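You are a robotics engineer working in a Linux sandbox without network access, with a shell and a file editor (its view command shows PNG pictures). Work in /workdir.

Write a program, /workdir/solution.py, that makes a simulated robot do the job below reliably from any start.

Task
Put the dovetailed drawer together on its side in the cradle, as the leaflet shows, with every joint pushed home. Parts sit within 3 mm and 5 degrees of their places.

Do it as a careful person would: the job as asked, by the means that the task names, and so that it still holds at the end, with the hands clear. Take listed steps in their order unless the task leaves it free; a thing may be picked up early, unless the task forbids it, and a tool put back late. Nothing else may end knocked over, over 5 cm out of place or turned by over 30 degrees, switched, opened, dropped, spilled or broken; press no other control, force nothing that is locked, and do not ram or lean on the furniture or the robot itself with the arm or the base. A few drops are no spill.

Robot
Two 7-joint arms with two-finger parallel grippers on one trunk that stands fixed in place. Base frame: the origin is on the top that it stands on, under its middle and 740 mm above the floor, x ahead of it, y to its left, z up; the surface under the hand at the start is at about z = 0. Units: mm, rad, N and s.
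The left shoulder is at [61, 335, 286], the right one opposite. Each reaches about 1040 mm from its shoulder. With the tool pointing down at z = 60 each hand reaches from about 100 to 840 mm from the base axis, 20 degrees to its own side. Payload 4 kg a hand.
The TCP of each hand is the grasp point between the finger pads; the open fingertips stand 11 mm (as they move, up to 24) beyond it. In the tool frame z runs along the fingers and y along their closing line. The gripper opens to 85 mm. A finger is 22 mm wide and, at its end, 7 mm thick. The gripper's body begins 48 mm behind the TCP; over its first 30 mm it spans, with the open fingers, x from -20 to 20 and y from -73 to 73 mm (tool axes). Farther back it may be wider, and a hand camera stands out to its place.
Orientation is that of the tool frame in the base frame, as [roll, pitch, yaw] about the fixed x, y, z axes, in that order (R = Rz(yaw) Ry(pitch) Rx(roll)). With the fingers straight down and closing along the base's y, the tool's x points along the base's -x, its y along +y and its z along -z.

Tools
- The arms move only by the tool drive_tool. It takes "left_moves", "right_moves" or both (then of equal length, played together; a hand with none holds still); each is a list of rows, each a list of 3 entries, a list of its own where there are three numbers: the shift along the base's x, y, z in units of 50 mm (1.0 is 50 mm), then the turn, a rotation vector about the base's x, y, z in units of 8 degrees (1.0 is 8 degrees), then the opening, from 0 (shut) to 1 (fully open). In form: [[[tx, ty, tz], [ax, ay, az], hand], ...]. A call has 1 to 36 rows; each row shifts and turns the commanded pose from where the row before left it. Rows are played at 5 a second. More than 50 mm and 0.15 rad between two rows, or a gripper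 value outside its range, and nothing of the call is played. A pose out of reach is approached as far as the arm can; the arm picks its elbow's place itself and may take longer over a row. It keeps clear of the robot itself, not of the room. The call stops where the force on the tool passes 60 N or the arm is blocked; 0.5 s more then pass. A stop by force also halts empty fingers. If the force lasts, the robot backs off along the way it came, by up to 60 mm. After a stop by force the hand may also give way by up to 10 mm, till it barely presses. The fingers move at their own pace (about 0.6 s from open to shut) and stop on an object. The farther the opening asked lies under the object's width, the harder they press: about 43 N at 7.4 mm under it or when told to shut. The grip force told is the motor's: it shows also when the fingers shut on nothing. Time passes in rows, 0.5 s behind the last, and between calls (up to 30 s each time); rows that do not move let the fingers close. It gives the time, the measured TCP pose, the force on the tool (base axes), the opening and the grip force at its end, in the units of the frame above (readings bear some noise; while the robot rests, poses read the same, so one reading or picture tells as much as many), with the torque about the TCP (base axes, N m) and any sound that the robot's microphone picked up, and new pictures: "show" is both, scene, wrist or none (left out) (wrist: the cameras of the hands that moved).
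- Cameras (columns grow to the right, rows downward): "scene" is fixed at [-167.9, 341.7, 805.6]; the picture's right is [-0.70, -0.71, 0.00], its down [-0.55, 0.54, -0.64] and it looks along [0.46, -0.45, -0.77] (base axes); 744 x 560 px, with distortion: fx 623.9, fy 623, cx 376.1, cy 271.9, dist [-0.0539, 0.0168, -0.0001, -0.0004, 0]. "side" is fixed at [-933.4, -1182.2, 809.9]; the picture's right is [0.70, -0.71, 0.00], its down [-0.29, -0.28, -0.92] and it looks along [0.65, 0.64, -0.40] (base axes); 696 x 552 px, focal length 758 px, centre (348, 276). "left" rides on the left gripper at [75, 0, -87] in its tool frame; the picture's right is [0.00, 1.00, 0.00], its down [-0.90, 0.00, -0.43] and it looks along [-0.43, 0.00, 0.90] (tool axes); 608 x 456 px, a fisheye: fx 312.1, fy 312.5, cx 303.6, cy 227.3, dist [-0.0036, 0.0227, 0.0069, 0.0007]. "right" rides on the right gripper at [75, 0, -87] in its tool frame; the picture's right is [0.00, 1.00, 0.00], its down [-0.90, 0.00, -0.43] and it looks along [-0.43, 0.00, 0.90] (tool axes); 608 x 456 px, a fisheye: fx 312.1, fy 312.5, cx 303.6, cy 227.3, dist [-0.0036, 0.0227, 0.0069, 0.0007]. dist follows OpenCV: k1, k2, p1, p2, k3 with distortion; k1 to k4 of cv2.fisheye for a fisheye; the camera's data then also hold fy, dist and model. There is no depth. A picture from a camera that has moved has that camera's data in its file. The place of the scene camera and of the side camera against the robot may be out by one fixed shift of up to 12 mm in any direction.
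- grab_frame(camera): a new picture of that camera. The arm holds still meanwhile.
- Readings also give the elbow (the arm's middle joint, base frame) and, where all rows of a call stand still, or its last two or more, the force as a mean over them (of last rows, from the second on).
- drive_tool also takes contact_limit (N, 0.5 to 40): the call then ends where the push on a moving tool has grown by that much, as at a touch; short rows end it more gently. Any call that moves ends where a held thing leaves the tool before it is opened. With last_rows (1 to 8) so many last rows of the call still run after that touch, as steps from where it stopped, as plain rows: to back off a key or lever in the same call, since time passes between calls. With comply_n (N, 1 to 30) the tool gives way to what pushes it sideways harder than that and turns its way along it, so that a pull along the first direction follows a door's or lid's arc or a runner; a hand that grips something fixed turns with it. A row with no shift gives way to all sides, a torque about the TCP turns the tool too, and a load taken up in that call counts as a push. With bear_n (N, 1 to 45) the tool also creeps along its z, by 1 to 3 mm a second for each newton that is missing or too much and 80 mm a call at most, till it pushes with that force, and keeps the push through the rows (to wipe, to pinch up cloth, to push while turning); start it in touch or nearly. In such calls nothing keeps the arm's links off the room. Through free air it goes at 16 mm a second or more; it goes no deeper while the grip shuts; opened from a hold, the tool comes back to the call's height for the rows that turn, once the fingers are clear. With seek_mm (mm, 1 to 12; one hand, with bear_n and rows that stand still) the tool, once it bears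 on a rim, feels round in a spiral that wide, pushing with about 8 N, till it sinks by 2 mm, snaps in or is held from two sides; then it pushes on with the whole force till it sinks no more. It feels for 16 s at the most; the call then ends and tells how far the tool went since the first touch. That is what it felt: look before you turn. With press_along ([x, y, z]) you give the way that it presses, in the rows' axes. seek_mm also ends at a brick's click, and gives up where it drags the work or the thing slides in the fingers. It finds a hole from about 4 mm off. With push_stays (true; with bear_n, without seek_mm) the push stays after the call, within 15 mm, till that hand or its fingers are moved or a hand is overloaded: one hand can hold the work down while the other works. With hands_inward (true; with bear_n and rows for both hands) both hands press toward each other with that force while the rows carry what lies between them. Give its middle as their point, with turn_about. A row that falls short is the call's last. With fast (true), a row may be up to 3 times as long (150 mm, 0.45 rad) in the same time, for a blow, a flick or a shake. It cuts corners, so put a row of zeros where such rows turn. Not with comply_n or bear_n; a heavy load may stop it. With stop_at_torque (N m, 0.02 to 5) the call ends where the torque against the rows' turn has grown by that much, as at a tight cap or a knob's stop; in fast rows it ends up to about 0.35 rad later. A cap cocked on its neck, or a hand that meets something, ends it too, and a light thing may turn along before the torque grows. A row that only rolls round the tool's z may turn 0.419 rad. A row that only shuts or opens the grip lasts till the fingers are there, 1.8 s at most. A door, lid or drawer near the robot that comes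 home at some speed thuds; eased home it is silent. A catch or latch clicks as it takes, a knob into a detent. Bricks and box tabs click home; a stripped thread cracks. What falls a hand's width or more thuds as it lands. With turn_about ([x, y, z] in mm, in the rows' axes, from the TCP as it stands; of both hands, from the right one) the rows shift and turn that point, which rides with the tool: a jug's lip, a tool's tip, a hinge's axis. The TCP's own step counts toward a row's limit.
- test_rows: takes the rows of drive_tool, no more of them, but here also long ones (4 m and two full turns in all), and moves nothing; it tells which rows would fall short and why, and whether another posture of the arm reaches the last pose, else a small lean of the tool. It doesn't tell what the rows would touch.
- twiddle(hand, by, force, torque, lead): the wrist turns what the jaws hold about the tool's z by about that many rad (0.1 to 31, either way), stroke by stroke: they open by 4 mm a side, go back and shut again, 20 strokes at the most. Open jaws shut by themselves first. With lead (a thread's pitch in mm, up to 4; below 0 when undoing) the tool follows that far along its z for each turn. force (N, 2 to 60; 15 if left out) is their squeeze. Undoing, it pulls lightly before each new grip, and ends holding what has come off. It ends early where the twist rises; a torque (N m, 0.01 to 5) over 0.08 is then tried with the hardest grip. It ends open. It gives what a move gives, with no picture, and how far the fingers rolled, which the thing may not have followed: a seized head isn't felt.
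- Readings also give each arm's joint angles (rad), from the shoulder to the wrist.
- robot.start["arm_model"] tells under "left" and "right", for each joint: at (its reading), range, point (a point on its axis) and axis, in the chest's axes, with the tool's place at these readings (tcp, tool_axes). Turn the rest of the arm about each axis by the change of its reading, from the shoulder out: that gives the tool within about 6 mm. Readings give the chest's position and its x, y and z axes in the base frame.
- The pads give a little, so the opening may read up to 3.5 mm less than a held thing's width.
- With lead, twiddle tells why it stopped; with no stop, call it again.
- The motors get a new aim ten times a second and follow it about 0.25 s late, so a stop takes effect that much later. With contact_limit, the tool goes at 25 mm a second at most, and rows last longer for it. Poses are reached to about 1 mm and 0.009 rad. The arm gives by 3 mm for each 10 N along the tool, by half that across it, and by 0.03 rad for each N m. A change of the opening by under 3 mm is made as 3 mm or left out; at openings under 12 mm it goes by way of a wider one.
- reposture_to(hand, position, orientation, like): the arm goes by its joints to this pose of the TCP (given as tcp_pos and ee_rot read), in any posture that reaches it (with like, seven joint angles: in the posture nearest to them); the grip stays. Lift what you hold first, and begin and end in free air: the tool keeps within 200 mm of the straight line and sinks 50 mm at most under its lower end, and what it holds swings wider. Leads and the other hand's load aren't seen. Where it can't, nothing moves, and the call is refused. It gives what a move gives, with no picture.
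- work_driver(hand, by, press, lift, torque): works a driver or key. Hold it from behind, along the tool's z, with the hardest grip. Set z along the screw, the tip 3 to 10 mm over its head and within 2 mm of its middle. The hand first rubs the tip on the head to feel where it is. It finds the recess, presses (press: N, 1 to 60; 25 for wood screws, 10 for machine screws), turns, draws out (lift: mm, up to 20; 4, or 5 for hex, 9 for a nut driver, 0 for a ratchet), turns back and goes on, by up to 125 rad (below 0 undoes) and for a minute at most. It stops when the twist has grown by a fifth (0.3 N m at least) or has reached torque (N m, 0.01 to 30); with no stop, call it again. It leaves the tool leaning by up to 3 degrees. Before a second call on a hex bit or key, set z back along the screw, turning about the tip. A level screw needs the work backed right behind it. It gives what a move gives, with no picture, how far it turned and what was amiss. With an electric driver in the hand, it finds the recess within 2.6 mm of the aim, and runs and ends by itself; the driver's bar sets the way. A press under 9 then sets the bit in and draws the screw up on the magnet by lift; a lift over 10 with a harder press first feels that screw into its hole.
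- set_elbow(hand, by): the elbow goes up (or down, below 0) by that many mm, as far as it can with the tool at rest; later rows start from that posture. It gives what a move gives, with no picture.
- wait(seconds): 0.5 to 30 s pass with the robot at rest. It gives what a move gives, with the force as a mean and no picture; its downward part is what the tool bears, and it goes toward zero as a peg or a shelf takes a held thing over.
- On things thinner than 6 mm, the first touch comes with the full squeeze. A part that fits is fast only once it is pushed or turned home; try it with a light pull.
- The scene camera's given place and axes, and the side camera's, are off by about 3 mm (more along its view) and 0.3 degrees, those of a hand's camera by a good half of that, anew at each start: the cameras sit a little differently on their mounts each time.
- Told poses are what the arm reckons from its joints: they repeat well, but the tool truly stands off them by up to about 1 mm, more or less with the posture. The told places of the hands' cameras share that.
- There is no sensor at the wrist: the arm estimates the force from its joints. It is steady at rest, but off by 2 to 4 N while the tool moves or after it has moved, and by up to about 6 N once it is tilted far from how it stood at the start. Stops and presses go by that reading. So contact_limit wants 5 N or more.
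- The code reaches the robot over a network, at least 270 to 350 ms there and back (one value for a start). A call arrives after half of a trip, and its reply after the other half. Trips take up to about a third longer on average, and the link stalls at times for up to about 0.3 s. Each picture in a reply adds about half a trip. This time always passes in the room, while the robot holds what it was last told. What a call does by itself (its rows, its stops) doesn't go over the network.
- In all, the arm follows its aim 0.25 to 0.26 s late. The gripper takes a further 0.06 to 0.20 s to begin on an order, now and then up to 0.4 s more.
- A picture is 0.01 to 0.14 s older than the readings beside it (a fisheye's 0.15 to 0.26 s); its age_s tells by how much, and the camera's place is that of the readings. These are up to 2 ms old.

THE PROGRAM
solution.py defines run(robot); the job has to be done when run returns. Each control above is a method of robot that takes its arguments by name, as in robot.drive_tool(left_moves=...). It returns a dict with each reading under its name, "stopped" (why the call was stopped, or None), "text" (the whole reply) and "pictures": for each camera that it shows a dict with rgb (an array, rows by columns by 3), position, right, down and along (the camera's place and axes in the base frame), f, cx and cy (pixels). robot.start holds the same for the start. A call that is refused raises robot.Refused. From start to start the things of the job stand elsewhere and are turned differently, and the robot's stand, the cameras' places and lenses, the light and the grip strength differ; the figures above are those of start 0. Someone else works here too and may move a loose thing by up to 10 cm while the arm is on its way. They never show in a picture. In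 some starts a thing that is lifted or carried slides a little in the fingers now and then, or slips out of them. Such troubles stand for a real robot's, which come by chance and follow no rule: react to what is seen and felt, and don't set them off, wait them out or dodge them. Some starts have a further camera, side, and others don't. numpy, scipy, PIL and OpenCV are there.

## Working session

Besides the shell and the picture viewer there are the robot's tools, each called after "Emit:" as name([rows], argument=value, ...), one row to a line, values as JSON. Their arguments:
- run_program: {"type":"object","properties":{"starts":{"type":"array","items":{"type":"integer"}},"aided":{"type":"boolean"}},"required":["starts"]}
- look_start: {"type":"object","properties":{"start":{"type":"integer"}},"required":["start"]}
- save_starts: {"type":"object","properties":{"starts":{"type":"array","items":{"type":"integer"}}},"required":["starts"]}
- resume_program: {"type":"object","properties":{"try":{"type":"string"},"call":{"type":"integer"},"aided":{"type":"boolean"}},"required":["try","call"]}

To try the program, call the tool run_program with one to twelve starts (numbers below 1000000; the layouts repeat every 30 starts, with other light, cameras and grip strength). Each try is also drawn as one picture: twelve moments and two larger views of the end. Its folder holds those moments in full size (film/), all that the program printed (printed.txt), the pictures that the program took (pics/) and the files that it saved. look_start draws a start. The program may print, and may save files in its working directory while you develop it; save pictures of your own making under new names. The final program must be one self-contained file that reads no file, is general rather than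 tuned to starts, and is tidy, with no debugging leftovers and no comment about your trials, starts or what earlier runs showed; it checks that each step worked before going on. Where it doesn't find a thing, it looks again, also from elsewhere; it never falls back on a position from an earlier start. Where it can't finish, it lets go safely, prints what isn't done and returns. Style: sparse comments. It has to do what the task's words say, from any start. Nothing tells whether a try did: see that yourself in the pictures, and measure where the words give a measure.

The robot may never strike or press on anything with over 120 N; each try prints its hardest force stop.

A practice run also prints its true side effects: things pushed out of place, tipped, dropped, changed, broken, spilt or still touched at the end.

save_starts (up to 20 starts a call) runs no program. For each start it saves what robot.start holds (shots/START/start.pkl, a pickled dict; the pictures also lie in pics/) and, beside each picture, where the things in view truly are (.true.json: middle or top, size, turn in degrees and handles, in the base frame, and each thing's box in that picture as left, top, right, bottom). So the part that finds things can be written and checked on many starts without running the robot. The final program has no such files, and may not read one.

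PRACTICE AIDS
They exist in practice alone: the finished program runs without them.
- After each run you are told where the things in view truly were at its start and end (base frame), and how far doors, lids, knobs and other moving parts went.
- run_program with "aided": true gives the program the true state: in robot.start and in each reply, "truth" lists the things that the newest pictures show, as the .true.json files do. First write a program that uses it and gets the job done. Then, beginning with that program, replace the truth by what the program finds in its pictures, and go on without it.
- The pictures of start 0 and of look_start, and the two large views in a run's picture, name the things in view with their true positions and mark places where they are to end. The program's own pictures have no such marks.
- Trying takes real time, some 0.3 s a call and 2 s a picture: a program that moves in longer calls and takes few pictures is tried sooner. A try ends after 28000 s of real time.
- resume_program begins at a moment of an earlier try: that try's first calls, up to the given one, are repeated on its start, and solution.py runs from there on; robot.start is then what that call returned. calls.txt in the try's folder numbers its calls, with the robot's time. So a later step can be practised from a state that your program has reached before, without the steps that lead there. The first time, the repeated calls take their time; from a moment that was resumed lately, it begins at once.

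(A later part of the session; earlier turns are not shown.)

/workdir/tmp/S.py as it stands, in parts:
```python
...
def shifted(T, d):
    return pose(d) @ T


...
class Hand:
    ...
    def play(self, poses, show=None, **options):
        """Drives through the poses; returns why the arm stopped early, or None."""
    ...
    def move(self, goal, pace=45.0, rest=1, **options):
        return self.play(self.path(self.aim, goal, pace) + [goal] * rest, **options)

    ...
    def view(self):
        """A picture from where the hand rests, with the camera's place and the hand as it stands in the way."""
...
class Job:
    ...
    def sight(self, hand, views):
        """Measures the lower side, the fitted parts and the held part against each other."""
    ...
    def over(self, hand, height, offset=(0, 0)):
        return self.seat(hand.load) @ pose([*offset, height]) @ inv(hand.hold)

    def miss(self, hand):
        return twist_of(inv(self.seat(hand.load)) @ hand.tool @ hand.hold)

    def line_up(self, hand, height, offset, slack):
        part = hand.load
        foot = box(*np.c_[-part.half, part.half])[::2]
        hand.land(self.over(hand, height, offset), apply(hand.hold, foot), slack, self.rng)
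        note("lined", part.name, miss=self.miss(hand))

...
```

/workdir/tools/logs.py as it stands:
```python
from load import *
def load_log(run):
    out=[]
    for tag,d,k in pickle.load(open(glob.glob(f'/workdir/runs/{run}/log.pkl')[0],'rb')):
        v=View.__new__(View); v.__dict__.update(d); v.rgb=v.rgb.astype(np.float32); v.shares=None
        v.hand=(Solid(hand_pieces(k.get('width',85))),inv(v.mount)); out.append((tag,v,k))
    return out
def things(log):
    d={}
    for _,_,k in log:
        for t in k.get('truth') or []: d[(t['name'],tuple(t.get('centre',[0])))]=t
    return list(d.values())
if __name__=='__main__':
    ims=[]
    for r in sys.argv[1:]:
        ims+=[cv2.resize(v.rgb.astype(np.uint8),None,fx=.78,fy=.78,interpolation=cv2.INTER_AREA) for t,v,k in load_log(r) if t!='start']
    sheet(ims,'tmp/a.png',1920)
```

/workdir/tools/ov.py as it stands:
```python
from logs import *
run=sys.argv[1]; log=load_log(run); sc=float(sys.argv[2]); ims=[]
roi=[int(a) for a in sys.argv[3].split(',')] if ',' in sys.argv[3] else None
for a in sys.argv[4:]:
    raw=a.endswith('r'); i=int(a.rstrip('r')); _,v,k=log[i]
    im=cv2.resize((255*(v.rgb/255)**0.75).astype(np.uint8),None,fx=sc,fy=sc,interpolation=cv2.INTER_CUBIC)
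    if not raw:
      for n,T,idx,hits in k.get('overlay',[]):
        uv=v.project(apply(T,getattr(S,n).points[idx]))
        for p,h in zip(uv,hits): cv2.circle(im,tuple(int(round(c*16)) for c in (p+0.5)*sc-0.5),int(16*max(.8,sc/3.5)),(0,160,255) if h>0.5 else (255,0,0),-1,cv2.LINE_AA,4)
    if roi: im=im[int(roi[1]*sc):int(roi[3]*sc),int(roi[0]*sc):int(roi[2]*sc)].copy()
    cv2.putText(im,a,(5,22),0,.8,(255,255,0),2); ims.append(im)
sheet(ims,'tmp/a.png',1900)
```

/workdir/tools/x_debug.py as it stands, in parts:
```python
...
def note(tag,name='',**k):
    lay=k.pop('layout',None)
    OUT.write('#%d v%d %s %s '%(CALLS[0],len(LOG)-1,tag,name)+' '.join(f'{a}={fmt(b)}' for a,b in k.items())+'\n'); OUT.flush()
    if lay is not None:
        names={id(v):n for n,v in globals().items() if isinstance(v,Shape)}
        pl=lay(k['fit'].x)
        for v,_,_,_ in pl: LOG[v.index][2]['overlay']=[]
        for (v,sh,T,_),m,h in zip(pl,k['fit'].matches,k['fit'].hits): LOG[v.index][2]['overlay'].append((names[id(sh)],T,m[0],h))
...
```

```bash
cd /workdir; cat > tools/e4.py <<'EOF'

def experiment(job,hand):
    part=hand.load
    job.sight(hand,[hand.view()])
    job.sight(hand,[hand.view()])
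    def tr(): return [(t['name'][7:9],t['centre'][0],t['centre'][1],t['tilt']) for t in hand.reply['truth'] if t['name'] in('drawer front','drawer back','drawer bottom')]
    for x in (0,-0.4,0.4,-0.8,0.8,-1.2,1.2,0):
        job.line_up(hand,116,(x,0),(0.2,0.4))
        for h in (108,103,98,94,90,86):
            hand.move(shifted(hand.aim,(h-job.miss(hand)[2])*Z),1.5,rest=2,contact_limit=12,**(dict(show='wrist') if h==86 else {}))
            note('h',h,miss=job.miss(hand),f=hand.force,t=tr() if h==86 else '')
        hand.view()
        hand.move(shifted(hand.aim,30*Z),3,show='wrist'); note('up',t=tr())
EOF
export OMP_NUM_THREADS=1 OPENBLAS_NUM_THREADS=1; python tools/resume.py 022_start101 25 tools/e4.py; python tools/ov.py 022_start101 5 220,20,390,130 24r 24 26r
```

```text
call 84 left bottom
```

Emit:
resume_program(try="022_start101", call=84, aided=true)

```text
start 101: the program ran to its end; ended at 583 s after 142 calls; force stops 0; side effects: dovetail bottom is still touched; picture: runs/023_start101/film.png
truly, at the start (base frame, mm): drawer front middle [348.0, 79.0, 60.0], turned -157.0 degrees; drawer back middle [392.0, 188.0, 68.0], turned -6.0 degrees; drawer bottom middle [325.0, -196.0, 60.0], turned 14.0 degrees; divider middle [292.0, 198.0, 60.0], turned -6.0 degrees; divider middle [342.0, 193.0, 60.0], turned -6.0 degrees; upper drawer side middle [329.0, -329.0, 20.0], turned -177.0 degrees; drawer leaflet middle [580.0, -170.0, 133.0], turned -101.0 degrees; panel block middle [325.0, -198.0, 15.0], turned -76.0 degrees; carton leaflet middle [581.0, 305.0, 133.0], turned 90.0 degrees; slotted block middle [317.0, 196.0, 15.0], turned -6.0 degrees; board rest middle [357.0, -346.0, 7.0], turned -86.0 degrees; slim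 diamond middle [420.0, 325.0, 10.0], turned -83.0 degrees; slim diamond middle [325.0, 372.0, 10.0], turned -86.0 degrees; lower drawer side middle [270.0, -30.0, 15.0], turned -90.0 degrees; slim diamond middle [420.0, 420.0, 10.0], turned -99.0 degrees; slim diamond middle [230.0, 325.0, 10.0], turned -96.0 degrees
truly, at the end (base frame, mm): drawer front middle [269.0, 69.0, 69.0], turned -90.0 degrees; drawer back middle [269.0, -120.0, 69.0], turned -91.0 degrees; drawer bottom middle [288.0, -30.0, 183.0], turned 90.0 degrees; divider middle [292.0, 198.0, 60.0], turned -6.0 degrees; divider middle [342.0, 193.0, 60.0], turned -6.0 degrees; upper drawer side middle [329.0, -329.0, 20.0], turned -177.0 degrees; lower drawer side middle [269.0, -30.0, 15.0], turned -90.0 degrees; panel block middle [325.0, -197.0, 15.0], turned -77.0 degrees; slotted block middle [317.0, 196.0, 15.0], turned -6.0 degrees; drawer leaflet middle [580.0, -170.0, 133.0], turned -101.0 degrees; board rest middle [357.0, -346.0, 7.0], turned -86.0 degrees; slim diamond middle [230.0, 325.0, 10.0], turned -96.0 degrees; slim diamond middle [420.0, 325.0, 10.0], turned -83.0 degrees
fitted [1, 1, 0, 0, 0, 0] calls 142 views 10
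```

```bash
cd /workdir; grep -E " h (108|98|94|90|86)| up " runs/023_start101/notes.txt | cut -d' ' -f3- | sed 's/\.00//g' | cut -c1-170; python tools/ov.py 023_start101 4 210,10,400,120 2r 3r 4r 5r 6r 7r 8r 9r
```

```text
h 108 miss=[-0.04 -0.22 108.44 | 4 1 -1] f=[ 0.6 -0.1  0.5] t=
h 98 miss=[-0.14 -0.12 98.34 | 4 1 -1] f=[ 0.3 -1.   0. ] t=
h 94 miss=[0.06 -0.32 93.74 | 4 1 -1] f=[-0.6 -1.2  1.6] t=
h 90 miss=[0.06 -0.32 90.04 | 4 1 -1] f=[-1.3 -0.9  1.1] t=
h 86 miss=[-0.04 -0.12 85.44 | 4 1 -1] f=[-1.2 -2.  -0.5] t=((fr 269 70 2) (ba 269 -122 2) (bo 289 -30 0))
up  t=((fr 269 69 0) (ba 269 -120 0) (bo 289 -30 0))
h 108 miss=[-0.33 0.04 107.94 | 1 3 1] f=[-0.5 -1.5  1.4] t=
h 98 miss=[-0.83 0.04 97.34 | 1 3 1] f=[ 0.4 -1.1  1.5] t=
h 94 miss=[-0.63 -0.06 94.44 | 1 3 1] f=[-0.9  0.   0.8] t=
h 90 miss=[-0.43 -0.26 89.74 | 1 3 1] f=[-1.  -0.6  1.9] t=
h 86 miss=[-0.43 -0.36 86.44 | 1 3 1] f=[-0.9 -1.7  0.8] t=((fr 269 69 0) (ba 269 -122 2) (bo 289 -31 0))
up  t=((fr 269 69 0) (ba 269 -120 0) (bo 288 -30 0))
h 108 miss=[0.37 0.19 108.24 | 2 3 -1] f=[ 0.8 -1.2  0.6] t=
h 98 miss=[0.27 0.29 97.44 | 2 3 -1] f=[-0.4  0.2  1.5] t=
h 94 miss=[0.37 -0.11 94.34 | 2 3 1] f=[-1.1  0.4 -0.3] t=
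h 90 miss=[0.57 -0.31 90.34 | 2 3 -1] f=[-0.3  0.3  0.4] t=
h 86 miss=[0.27 -0.11 85.14 | 2 3 -1] f=[-0.7 -1.2  1.4] t=((fr 269 70 2) (ba 269 -122 2) (bo 289 -30 0))
up  t=((fr 269 69 0) (ba 269 -120 0) (bo 289 -31 0))
h 108 miss=[-0.53 -0.53 108.34 | -3 3 1] f=[-1.8 -0.2  0.8] t=
h 98 miss=[-0.93 -0.43 98.24 | -3 3 1] f=[ 0.2 -0.3  0.6] t=
h 94 miss=[-0.83 -0.43 93.64 | -3 3 1] f=[-0.5  0.3  1.7] t=
h 90 miss=[-0.84 -0.03 89.54 | -3 1 1] f=[ 0.1 -0.7  0.8] t=
h 86 miss=[-0.73 -0.13 86.74 | -3 3 1] f=[ 0.  -0.6  0.6] t=((fr 269 69 0) (ba 269 -122 2) (bo 288 -31 0))
up  t=((fr 269 69 0) (ba 269 -120 0) (bo 288 -31 0))
h 108 miss=[0.59 0.28 107.84 | 4 -2 1] f=[ 1.6 -1.8  1.2] t=
h 98 miss=[0.39 0.18 98.14 | 4 -2 1] f=[ 1.6 -1.8  0.6] t=
h 94 miss=[0.59 -0.32 94.14 | 4 -2 1] f=[ 1.6 -0.2  0.2] t=
h 90 miss=[0.39 0.08 89.74 | 4 -2 1] f=[ 0.4 -1.  -1.1] t=
h 86 miss=[0.79 0.18 85.84 | 4 -2 1] f=[-1.5  0.9  0. ] t=((fr 269 71 2) (ba 269 -122 2) (bo 290 -30 0))
up  t=((fr 269 69 0) (ba 269 -120 0) (bo 290 -30 0))
h 108 miss=[-0.85 0.42 107.44 | 5 2 3] f=[-1.9 -1.9  1.1] t=
h 98 miss=[-0.95 0.22 97.74 | 5 2 3] f=[-0.5 -1.6  1.9] t=
h 94 miss=[-0.75 0.02 94.34 | 5 2 3] f=[-3.  -0.4  1.9] t=
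h 90 miss=[-0.75 0.12 90.34 | 5 2 3] f=[-1.2 -1.   1.2] t=
h 86 miss=[-0.85 0.32 85.94 | 5 2 3] f=[-2.3 -0.7  0.6] t=((fr 269 69 0) (ba 269 -121 1) (bo 288 -30 0))
up  t=((fr 269 69 0) (ba 269 -120 0) (bo 288 -30 0))
h 108 miss=[1.17 -0.26 108.34 | -6 3 3] f=[-2.   0.1  1.4] t=
h 98 miss=[1.17 -0.06 97.84 | -6 3 3] f=[ 1.3 -1.4  0. ] t=
h 94 miss=[1.37 -0.37 93.94 | -4 3 3] f=[ 0.4 -0.1  1. ] t=
h 90 miss=[1.67 -0.17 90.34 | -4 3 3] f=[ 0.3 -0.9  1.1] t=
h 86 miss=[1.27 -0.26 86.24 | -6 3 3] f=[-1.8  0.1  1.2] t=((fr 269 70 2) (ba 269 -122 2) (bo 290 -30 1))
up  t=((fr 269 69 0) (ba 269 -120 0) (bo 290 -30 1))
h 108 miss=[0.24 -0.06 108.34 | 1 -1 1] f=[-0.7 -1.3  0.7] t=
h 98 miss=[-0.16 0.04 98.24 | 1 -1 1] f=[ 0.4 -0.5  3.4] t=
h 94 miss=[-0.04 -0.36 93.54 | 1 1 1] f=[ 0.4 -1.7  1.3] t=
h 90 miss=[-0.44 -0.26 90.54 | 1 1 1] f=[-0.8 -0.4  1.5] t=
h 86 miss=[-0.24 -0.16 85.54 | 1 1 1] f=[ 0.  -0.9  0.4] t=((fr 269 69 0) (ba 269 -122 2) (bo 289 -30 0))
up  t=((fr 269 69 0) (ba 269 -120 0) (bo 288 -30 0))
```

View /workdir/tmp/a.png

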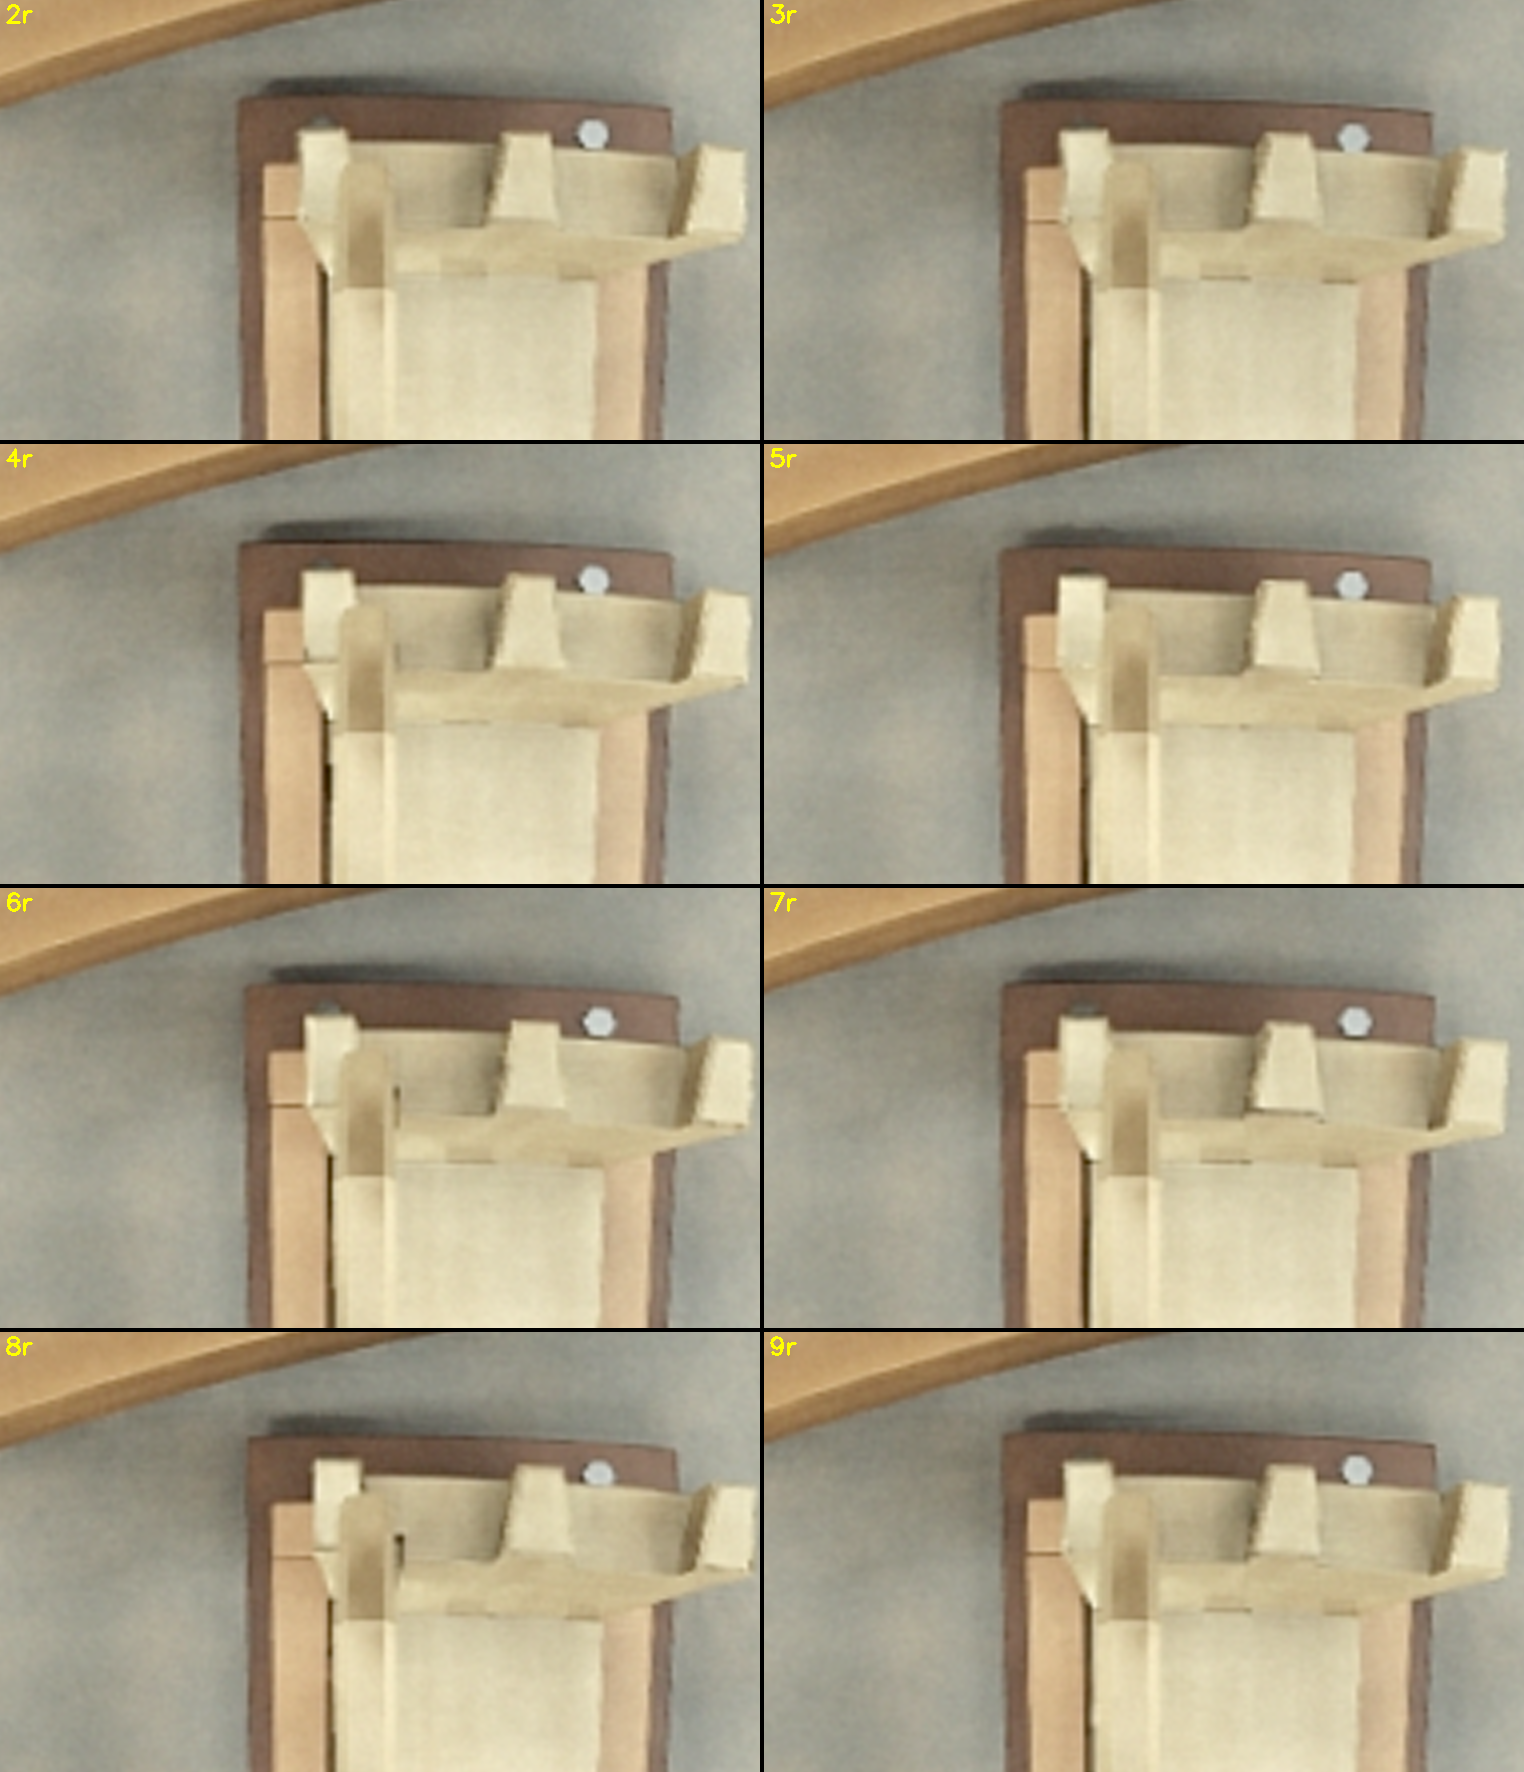

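```bash
cd /workdir; cat > tools/e4.py <<'EOF'

def experiment(job,hand):
    part=hand.load
    job.sight(hand,[hand.view()])
    job.sight(hand,[hand.view()])
    def tr(): return [(t['name'][7:9],t['centre'][0],t['centre'][1],t['tilt']) for t in hand.reply['truth'] if t['name'] in('drawer front','drawer back','drawer bottom')]
    def go(h,pace=1.5):
        hand.move(shifted(hand.aim,(h-job.miss(hand)[2])*Z),pace,rest=2,contact_limit=8,show='wrist'); hand.view()
        note('h',h,miss=job.miss(hand),f=hand.force,t=tr())
    for b in (0,-0.6,-1.3,0,-0.6,-1.3):
        note('h','----',b=b)
        job.line_up(hand,116,(b+0.7,0),(0.3,0.4))
        go(76)
        for h0,h1 in ((76,72),(72,68)):
            hs=np.linspace(h0,h1,13)
            hand.play([job.over(hand,h,(b+1.4*np.sin(k*np.pi/6),0)) for k,h in enumerate(hs)]+[job.over(hand,h1,(b,0))],contact_limit=8)
            go(h1)
        go(50); go(25)
        hand.move(shifted(hand.aim,91*Z),4,show='wrist'); note('up',t=tr())
EOF
export OMP_NUM_THREADS=1 OPENBLAS_NUM_THREADS=1; python tools/resume.py 022_start101 25 tools/e4.py
```

```text
call 84 left bottom
```

Emit:
resume_program(try="022_start101", call=84, aided=true)

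```text
start 101: the program ran to its end; ended at 538 s after 69 calls; force stops 0; side effects: dovetail bottom is still touched; picture: runs/024_start101/film.png
truly, at the start (base frame, mm): drawer front middle [348.0, 79.0, 60.0], turned -157.0 degrees; drawer back middle [392.0, 188.0, 68.0], turned -6.0 degrees; drawer bottom middle [325.0, -196.0, 60.0], turned 14.0 degrees; divider middle [292.0, 198.0, 60.0], turned -6.0 degrees; divider middle [342.0, 193.0, 60.0], turned -6.0 degrees; upper drawer side middle [329.0, -329.0, 20.0], turned -177.0 degrees; drawer leaflet middle [580.0, -170.0, 133.0], turned -101.0 degrees; panel block middle [325.0, -198.0, 15.0], turned -76.0 degrees; carton leaflet middle [581.0, 305.0, 133.0], turned 90.0 degrees; slotted block middle [317.0, 196.0, 15.0], turned -6.0 degrees; board rest middle [357.0, -346.0, 7.0], turned -86.0 degrees; slim diamond middle [420.0, 325.0, 10.0], turned -83.0 degrees; slim diamond middle [325.0, 372.0, 10.0], turned -86.0 degrees; lower drawer side middle [270.0, -30.0, 15.0], turned -90.0 degrees; slim diamond middle [420.0, 420.0, 10.0], turned -99.0 degrees; slim diamond middle [230.0, 325.0, 10.0], turned -96.0 degrees
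truly, at the end (base frame, mm): drawer front middle [269.0, 68.0, 69.0], turned -90.0 degrees; drawer back middle [269.0, -120.0, 69.0], turned -91.0 degrees; drawer bottom middle [288.0, -30.0, 183.0], turned 90.0 degrees; divider middle [292.0, 198.0, 60.0], turned -6.0 degrees; divider middle [342.0, 193.0, 60.0], turned -6.0 degrees; upper drawer side middle [329.0, -329.0, 20.0], turned -177.0 degrees; lower drawer side middle [269.0, -30.0, 15.0], turned -90.0 degrees; panel block middle [325.0, -197.0, 15.0], turned -77.0 degrees; slotted block middle [317.0, 196.0, 15.0], turned -6.0 degrees; drawer leaflet middle [580.0, -170.0, 133.0], turned -101.0 degrees; board rest middle [357.0, -346.0, 7.0], turned -86.0 degrees; slim diamond middle [230.0, 325.0, 10.0], turned -96.0 degrees; slim diamond middle [420.0, 325.0, 10.0], turned -83.0 degrees
fitted [1, 1, 0, 0, 0, 0] calls 69 views 32
```

```bash
cd /workdir; grep -E " h | up " runs/024_start101/notes.txt | cut -d' ' -f3- | sed 's/\.00//g' | cut -c1-170
```

```text
h ---- b=0
h 76 miss=[0.81 0.34 76.11 | 3 0 -1] f=[ 2.  -0.1  1.3] t=((fr 269 71 2) (ba 269 -122 2) (bo 290 -30 0))
h 72 miss=[0.26 -0.36 72.11 | 3 1 -1] f=[ 0.4 -0.4  1.3] t=((fr 270 69 1) (ba 269 -122 2) (bo 290 -30 0))
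h 68 miss=[0.26 -0.36 67.91 | 3 1 -1] f=[-0.5 -1.1  0.4] t=((fr 270 69 1) (ba 269 -122 2) (bo 289 -30 0))
h 50 miss=[-0.49 0.04 50.41 | 3 0 -1] f=[ 0.4 -2.4  0.3] t=((fr 269 69 0) (ba 269 -122 2) (bo 289 -30 0))
h 25 miss=[-0.19 0.14 24.71 | 3 0 -1] f=[-1.7 -0.4  1.4] t=((fr 270 69 0) (ba 269 -123 4) (bo 289 -30 0))
up  t=((fr 270 69 0) (ba 269 -120 0) (bo 289 -30 0))
h ---- b=-0.60
h 76 miss=[0.27 0.21 76.11 | 0 3 1] f=[ 0.6 -0.8  2.1] t=((fr 270 69 0) (ba 269 -122 2) (bo 289 -30 0))
h 72 miss=[-1.03 0.07 71.81 | -1 3 1] f=[-1.2  0.5  1.4] t=((fr 269 69 0) (ba 269 -121 1) (bo 288 -30 0))
h 68 miss=[-1.13 0.11 67.31 | 0 3 1] f=[-0.8 -2.   0.1] t=((fr 269 68 0) (ba 269 -121 1) (bo 288 -30 0))
h 50 miss=[-0.83 0.17 49.91 | -1 3 1] f=[-0.8 -0.3  0.4] t=((fr 269 68 0) (ba 269 -121 2) (bo 288 -30 0))
h 25 miss=[-0.83 -0.19 25.21 | 0 3 1] f=[-0.7 -1.2  0.5] t=((fr 269 68 0) (ba 269 -121 2) (bo 288 -30 0))
up  t=((fr 269 68 0) (ba 269 -120 0) (bo 288 -30 0))
h ---- b=-1.30
h 76 miss=[-0.75 -0.12 75.81 | -3 -1 1] f=[-1.   1.   0.3] t=((fr 269 68 0) (ba 269 -121 2) (bo 288 -30 0))
h 72 miss=[-1.40 -0.32 72.01 | -3 -2 -1] f=[-0.6  0.7  1.7] t=((fr 269 68 0) (ba 269 -121 1) (bo 288 -30 0))
h 68 miss=[-1.60 -0.42 68.81 | -3 -2 -1] f=[ 0.3 -2.2 -0.1] t=((fr 269 68 0) (ba 269 -121 2) (bo 287 -30 0))
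h 50 miss=[-1.25 -0.42 49.91 | -3 -1 1] f=[ 0.  -0.3  2.3] t=((fr 269 68 0) (ba 269 -121 2) (bo 288 -31 0))
h 25 miss=[-1.25 -0.62 24.21 | -3 -1 1] f=[ 0.4 -1.6  0.9] t=((fr 269 68 0) (ba 269 -122 2) (bo 288 -31 0))
up  t=((fr 269 68 0) (ba 269 -120 0) (bo 287 -30 0))
h ---- b=0
h 76 miss=[1.20 -0.44 76.31 | 1 -2 -1] f=[ 0.4 -1.7  1.9] t=((fr 269 70 2) (ba 269 -122 2) (bo 290 -31 0))
h 72 miss=[0.10 0.46 72.11 | 1 -2 -1] f=[ 0.2 -0.7 -0.2] t=((fr 269 71 3) (ba 269 -122 2) (bo 289 -30 0))
h 68 miss=[0 0.06 67.31 | 1 -2 -1] f=[ 1.3 -2.4  2. ] t=((fr 270 69 0) (ba 269 -122 2) (bo 289 -30 0))
h 50 miss=[0.60 0.06 50.31 | 1 -2 -1] f=[ 0.7 -1.6  1.5] t=((fr 270 69 1) (ba 269 -122 3) (bo 290 -30 0))
h 25 miss=[0.20 -0.04 25.11 | 1 -2 -1] f=[ 0.1 -2.1 -1.1] t=((fr 270 69 0) (ba 269 -125 5) (bo 289 -30 0))
up  t=((fr 270 69 0) (ba 269 -120 0) (bo 289 -30 0))
h ---- b=-0.60
h 76 miss=[0.29 -0.03 76.01 | -1 5 3] f=[-1.6 -0.8  1. ] t=((fr 270 69 0) (ba 269 -122 2) (bo 289 -30 0))
h 72 miss=[-0.61 0.07 72.31 | -1 5 1] f=[-1.7 -1.5 -0.2] t=((fr 270 68 0) (ba 269 -122 2) (bo 289 -30 0))
h 68 miss=[-1.21 0.17 68.51 | -1 5 1] f=[ 1.3 -1.9  3.3] t=((fr 269 68 0) (ba 269 -121 1) (bo 288 -30 0))
h 50 miss=[-0.50 -0.41 48.81 | 4 -2 1] f=[-1.2  0.2 -0.2] t=((fr 270 68 0) (ba 270 -121 1) (bo 289 -30 0))
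h 25 miss=[-0.70 -0.11 25.31 | 4 -2 1] f=[1.4 1.5 2. ] t=((fr 270 68 0) (ba 269 -121 2) (bo 288 -30 0))
up  t=((fr 270 68 0) (ba 269 -120 0) (bo 288 -30 0))
h ---- b=-1.30
h 76 miss=[-0.72 -0.07 76.21 | -2 3 -1] f=[2.4 1.8 0.7] t=((fr 270 68 0) (ba 269 -121 1) (bo 288 -30 0))
h 72 miss=[-1.63 -0.07 71.91 | -2 3 1] f=[0.1 0.6 1.1] t=((fr 269 68 0) (ba 269 -121 1) (bo 288 -30 0))
h 68 miss=[-1.22 0.13 67.31 | -2 3 -1] f=[-0.3  0.7 -0.2] t=((fr 269 68 0) (ba 269 -121 2) (bo 288 -30 0))
h 50 miss=[-0.92 -0.07 50.91 | -2 3 -1] f=[-0.7 -1.6  3.1] t=((fr 270 68 0) (ba 269 -121 2) (bo 288 -30 0))
h 25 miss=[-1.03 -0.17 24.31 | -2 3 1] f=[ 0.4 -1.2  2.2] t=((fr 269 68 0) (ba 269 -121 2) (bo 288 -30 0))
up  t=((fr 269 68 0) (ba 269 -120 0) (bo 288 -30 0))
```

```bash
cd /workdir; ls; wc -l src/*.py tools/*.py; cat src/a_geom.py src/b_parts.py
```

```text
pics
runs
shots
solution.py
src
start0
tmp
tools
   136 src/a_geom.py
   108 src/b_parts.py
   129 src/c_fit.py
   180 src/d_hand.py
   272 src/e_find.py
    84 src/f_plan.py
   399 src/g_job.py
    37 tools/base.py
    35 tools/cam.py
    45 tools/dbg.py
     4 tools/dump.py
    19 tools/e1.py
    10 tools/e2.py
     7 tools/e3.py
    19 tools/e4.py
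    21 tools/list.py
     5 tools/load.py
    17 tools/logs.py
    13 tools/mont.py
    13 tools/ov.py
    19 tools/resume.py
    22 tools/t1.py
    14 tools/t10.py
    19 tools/t11.py
    10 tools/t12.py
    20 tools/t13.py
    15 tools/t14.py
    14 tools/t15.py
    19 tools/t16.py
     8 tools/t17.py
    13 tools/t18.py
    25 tools/t2.py
    15 tools/t3.py
    46 tools/t4.py
     8 tools/t5.py
    11 tools/t6.py
    11 tools/t7.py
     6 tools/t8.py
    17 tools/t9.py
    26 tools/x1.py
    17 tools/x2.py
    27 tools/x3.py
    21 tools/x_common.py
    60 tools/x_debug.py
  2016 total
"""Assembles the dovetailed drawer on its side in the cradle (mm, rad, N)."""
import functools
import itertools

import cv2
import numpy as np
from scipy import ndimage
from scipy.spatial import ConvexHull, cKDTree
from scipy.spatial.transform import Rotation

X, Y, Z = np.eye(3)
DEG = np.pi / 180


# ---------------------------------------------------------------- poses

def unit(v):
    return v / (np.linalg.norm(v, axis=-1, keepdims=True) + 1e-12)


def turn(v):
    return cv2.Rodrigues(np.asarray(v, float))[0]


def turn_of(R):
    return Rotation.from_matrix(R).as_rotvec()


def pose(p=(0, 0, 0), R=np.eye(3)):
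    T = np.eye(4)
    T[:3, :3], T[:3, 3] = R, p
    return T


def inv(T):
    return pose(-T[:3, :3].T @ T[:3, 3], T[:3, :3].T)


def apply(T, P):
    return np.asarray(P, float) @ T[:3, :3].T + T[:3, 3]


def twist(x):
    return pose(x[:3], turn(x[3:6]))


def twist_of(T):
    return np.r_[T[:3, 3], turn_of(T[:3, :3])]


def shifted(T, d):
    return pose(d) @ T


def angle_between(A, B):
    return np.linalg.norm(turn_of(A[:3, :3] @ B[:3, :3].T))


def heading(v):
    return np.arctan2(v[1], v[0])


# ---------------------------------------------------------------- solids

def box(x, y, z):
    return np.array(list(itertools.product(x, y, z)), float)


def prism(outline, z):
    return np.array([(x, y, h) for x, y in outline for h in z], float)


class Solid:
    """A union of convex pieces, each given by its corners."""

    def __init__(self, pieces):
        self.pieces = [np.asarray(p, float) for p in pieces]
        self.hulls = [ConvexHull(p) for p in self.pieces]
        faces = [np.unique(np.round(h.equations, 5), axis=0) for h in self.hulls]
        most = max(map(len, faces))
        self.faces = np.array([np.resize(f, (most, 4)) for f in faces], np.float32)
        self.corners = np.vstack(self.pieces)

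    def gaps(self, P):
        """Distance (at least) from each point to the solid; negative inside."""
        P = np.asarray(P, np.float32)
        out = np.full(len(P), np.inf, np.float32)
        for f in self.faces:
            np.minimum(out, (f[:, :3] @ P.T + f[:, 3:]).max(0), out=out)
        return out

    def entry(self, eye, P):
        """Fraction of the way from the eye to each point at which the solid is met."""
        way = (np.asarray(P) - eye).astype(np.float32).T
        first = np.full(len(P), np.inf, np.float32)
        for f in self.faces:
            rate = f[:, :3] @ way
            rate[np.abs(rate) < 1e-6] = 1e-6
            t = -(f[:, :3] @ eye.astype(np.float32) + f[:, 3])[:, None] / rate
            enter = np.where(rate < 0, t, 0).max(0)
            leave = np.where(rate > 0, t, np.inf).min(0)
            np.minimum(first, np.where(enter < leave, enter, np.inf), out=first)
        return first


class Shape(Solid):
    """A solid with sample points along its true edges and on its skin."""

    def __init__(self, pieces, step=2.0, round_pieces=()):
        super().__init__(list(pieces) + list(round_pieces))
        points, along, line = [], [], []
        for corners, hull in zip(pieces, self.hulls):
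            for i, others in enumerate(hull.neighbors):
                for j in others[others > i]:
                    if hull.equations[i, :3] @ hull.equations[j, :3] > 0.999:
                        continue
                    a, b = corners[np.intersect1d(hull.simplices[i], hull.simplices[j])]
                    length = np.linalg.norm(b - a)
                    if length < 2.4:
                        continue
                    n = max(1, int((length - 1) / (step if length > 20 else 0.75 * step)))
                    s = (0.5 + (length - 1) * (np.arange(n) + 0.5) / n) / length
                    points.append(a + s[:, None] * (b - a))
                    along.append(np.tile(unit(b - a), (n, 1)))
                    line.append(np.full(n, len(line)))
        P, T, line = np.vstack(points), np.vstack(along), np.concatenate(line)
        u = unit(np.cross(T, [0.31, 0.57, 0.76]))
        angles = np.arange(24) * np.pi / 12
        ring = np.cos(angles)[:, None, None] * u + np.sin(angles)[:, None, None] * np.cross(T, u)
        outside = self.gaps((P + 0.1 * ring).reshape(-1, 3)).reshape(24, -1) > 1e-4
        keep = (outside.sum(0) > 2) & (np.abs(outside.sum(0) - 12) > 1)
        for i, j in sorted(cKDTree(np.hstack([P, 9 * np.abs(T)])).query_pairs(0.3 * step)):
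            if keep[i] and np.linalg.norm(np.cross(P[j] - P[i], T[i])) < 0.05:
                keep[j] = False
        self.points, self.along, self.line = P[keep], T[keep], line[keep]
        self.outward = unit((ring * outside[..., None]).sum(0))[keep]


# ---------------------------------------------------------------- the parts
# Every part's frame is at its middle, with the axes that it has in the finished
# drawer: x toward the bottom panel, y toward the front, z up.

HALF_WIDTH, HALF_LENGTH, BOARD = 28.0, 95.0, 12.0
SHOULDER = HALF_LENGTH - BOARD
INNER_HEIGHT = 96.0
PIN_LENGTH = 11.5
GROOVE, GROOVE_DEPTH = (16.7, 21.3), 4.3
HOUSING, HOUSING_WIDTH = 27.7, 8.6
PLAY, TAPER = 0.3, 2.0
FRONT_PINS = [(-28, -21.9), (-12.0, -5.2), (5.2, 12.0), (21.9, 28)]
BACK_PINS = [(-28, -20.5), (-4.5, 4.5), (20.5, 28)]


def side_pieces():
    low, floor, top = -BOARD / 2, BOARD / 2 - GROOVE_DEPTH, BOARD / 2
    end = SHOULDER - PLAY
    pieces = [box((-HALF_WIDTH, HALF_WIDTH), (-end, end), (low, floor)),
              box((GROOVE[1], HALF_WIDTH), (-end, end), (floor, top))]
    near, far = HOUSING - HOUSING_WIDTH / 2, HOUSING + HOUSING_WIDTH / 2
    for y in ((-end, -far), (-near, near), (far, end)):
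        pieces.append(box((-HALF_WIDTH, GROOVE[0]), y, (floor, top)))
    for sign, pins in ((1, FRONT_PINS), (-1, BACK_PINS)):
        pieces.append(box(GROOVE, (sign * (end - 0.8), sign * end), (floor, top)))
        for (_, a), (b, _) in zip(pins, pins[1:]):
            a, b = a + PLAY, b - PLAY
            pieces.append(prism([(a, sign * end), (b, sign * end), (b + TAPER, sign * HALF_LENGTH),
                                 (a - TAPER, sign * HALF_LENGTH)], (low, top)))
    return pieces


def end_pieces(pins, sign):
    """The front (sign 1) or the back (sign -1)."""
    outer, inner = sign * BOARD / 2, -sign * BOARD / 2
    floor, h = inner + sign * GROOVE_DEPTH, INNER_HEIGHT / 2
    pieces = [box((-HALF_WIDTH, GROOVE[0]), (inner, outer), (-h, h)),
              box(GROOVE, (floor, outer), (-h, h)),
              box((GROOVE[1], HALF_WIDTH), (inner, outer), (-h, h))]
    for a, b in pins:
        narrow = (a + TAPER * (a > -HALF_WIDTH), b - TAPER * (b < HALF_WIDTH))
        outline = [(a, inner), (b, inner), (narrow[1], outer), (narrow[0], outer)]
        pieces += [prism(outline, (up * h, up * (h + PIN_LENGTH - 0.15))) for up in (1, -1)]
    return pieces


def knob_pieces():
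    def rings(*profile):
        return np.array([(r * np.cos(a), y, r * np.sin(a)) for y, r in profile for a in np.arange(8) * np.pi / 4])
    return [rings((6, 3.5), (15, 3.5)), rings((14, 4), (18, 9.5), (22, 9.5), (25, 4))]


def cradle_pieces():
    z = -15.0
    return [box((-47, 47), (-124, 124), (z, z + 9)),
            box((-40.5, -28.4), (-95.4, 95.4), (z + 9, z + 17)), box((28.4, 40.5), (-95.4, 95.4), (z + 9, z + 17)),
            box((-40.5, 40.5), (-107.5, -95.4), (z + 9, z + 17)), box((-40.5, 40.5), (95.4, 107.5), (z + 9, z + 17))]


def block_pieces(width, *cuts):
    cuts, across = [-x for x in cuts[::-1]] + list(cuts), (-width / 2, width / 2)
    return [box(cuts[::len(cuts) - 1], across, (-15, -7))] + [box(x, across, (-7, 15)) for x in zip(cuts[::2], cuts[1::2])]


SIDE = Shape(side_pieces())
UPPER = Shape([p * (1, 1, -1) for p in side_pieces()])
CRADLE = Shape(side_pieces() + cradle_pieces())
FRONT = Shape(end_pieces(FRONT_PINS, 1), round_pieces=knob_pieces())
BACK = Shape(end_pieces(BACK_PINS, -1))
DIVIDER = Shape([box((-22, 22), (-4, 4), (-51.7, 51.7))])
PANEL = Shape([np.vstack([box((-2, 2), (-86.5, 86.5), (-44, 44)), box((-2, 2), (-78.5, 78.5), (-52, 52))])])
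BLOCK = Shape(block_pieces(75, 19.5, 30.5, 67.5, 82.5, 100), step=3)
PANEL_BLOCK = Shape(block_pieces(120, 3.3, 27.5), step=3)
REST = Shape([box((-58, 58), (-7, 7), (-7, 0))] + [box(x, (-34, 34), (-7, 7)) for x in ((-72, -58), (58, 72))], step=3)


# ---------------------------------------------------------------- the hand, in its tool frame

def finger_advance(width):
    """How much farther out the fingers stand at this opening than when wide open."""
    return np.sqrt(57.0 ** 2 - (width / 2 - 7.2) ** 2) - 44.7


def pad_pieces(width):
    outline = [(x * a, z + finger_advance(width)) for x, z in ((11, -27), (11, 7), (7, 11)) for a in (1, -1)]
    return [np.array([(x, side * (width / 2 + y), z) for x, z in outline for y in across])
            for side in (1, -1) for across in [(0.0, 6.5)]]


def hand_pieces(width):
    w, a = width / 2, finger_advance(width)
    pieces = pad_pieces(width)
    for side in (1, -1):
        link = [(14, w - 1, a - 27), (14, w + 14, a - 26), (14, w + 31, a - 33), (14, max(w + 33, 66), -62),
                (20, w - 4, a - 46), (20, 4, -80), (20, 60, -100), (20, w + 12, a - 44)]
        pieces += [box((-8, 8), (side * (w + 5), side * (w + 12)), (a - 27, a)),
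                   np.array([(s * x, side * y, z) for x, y, z in link for s in (1, -1)])]
    ring = [(np.cos(t), np.sin(t)) for t in np.arange(12) * np.pi / 6]
    pieces.append(np.vstack([box((-16, 16), (-19, 19), (-49, -50)), box((-30, 30), (-30, 30), (-66, -67)),
                             prism(np.multiply(ring, 39), (-100, -140))]))
    return pieces


WRIST_PIECES = [prism([(47 * np.cos(t), 47 * np.sin(t)) for t in np.arange(12) * np.pi / 6], (-140, -330)),
                box((30, 97), (-20, 20), (-127, -76)), box((30, 88), (-47, 47), (-180, -138)),
                box((-62, -30), (-15, 15), (-118, -73))]
```

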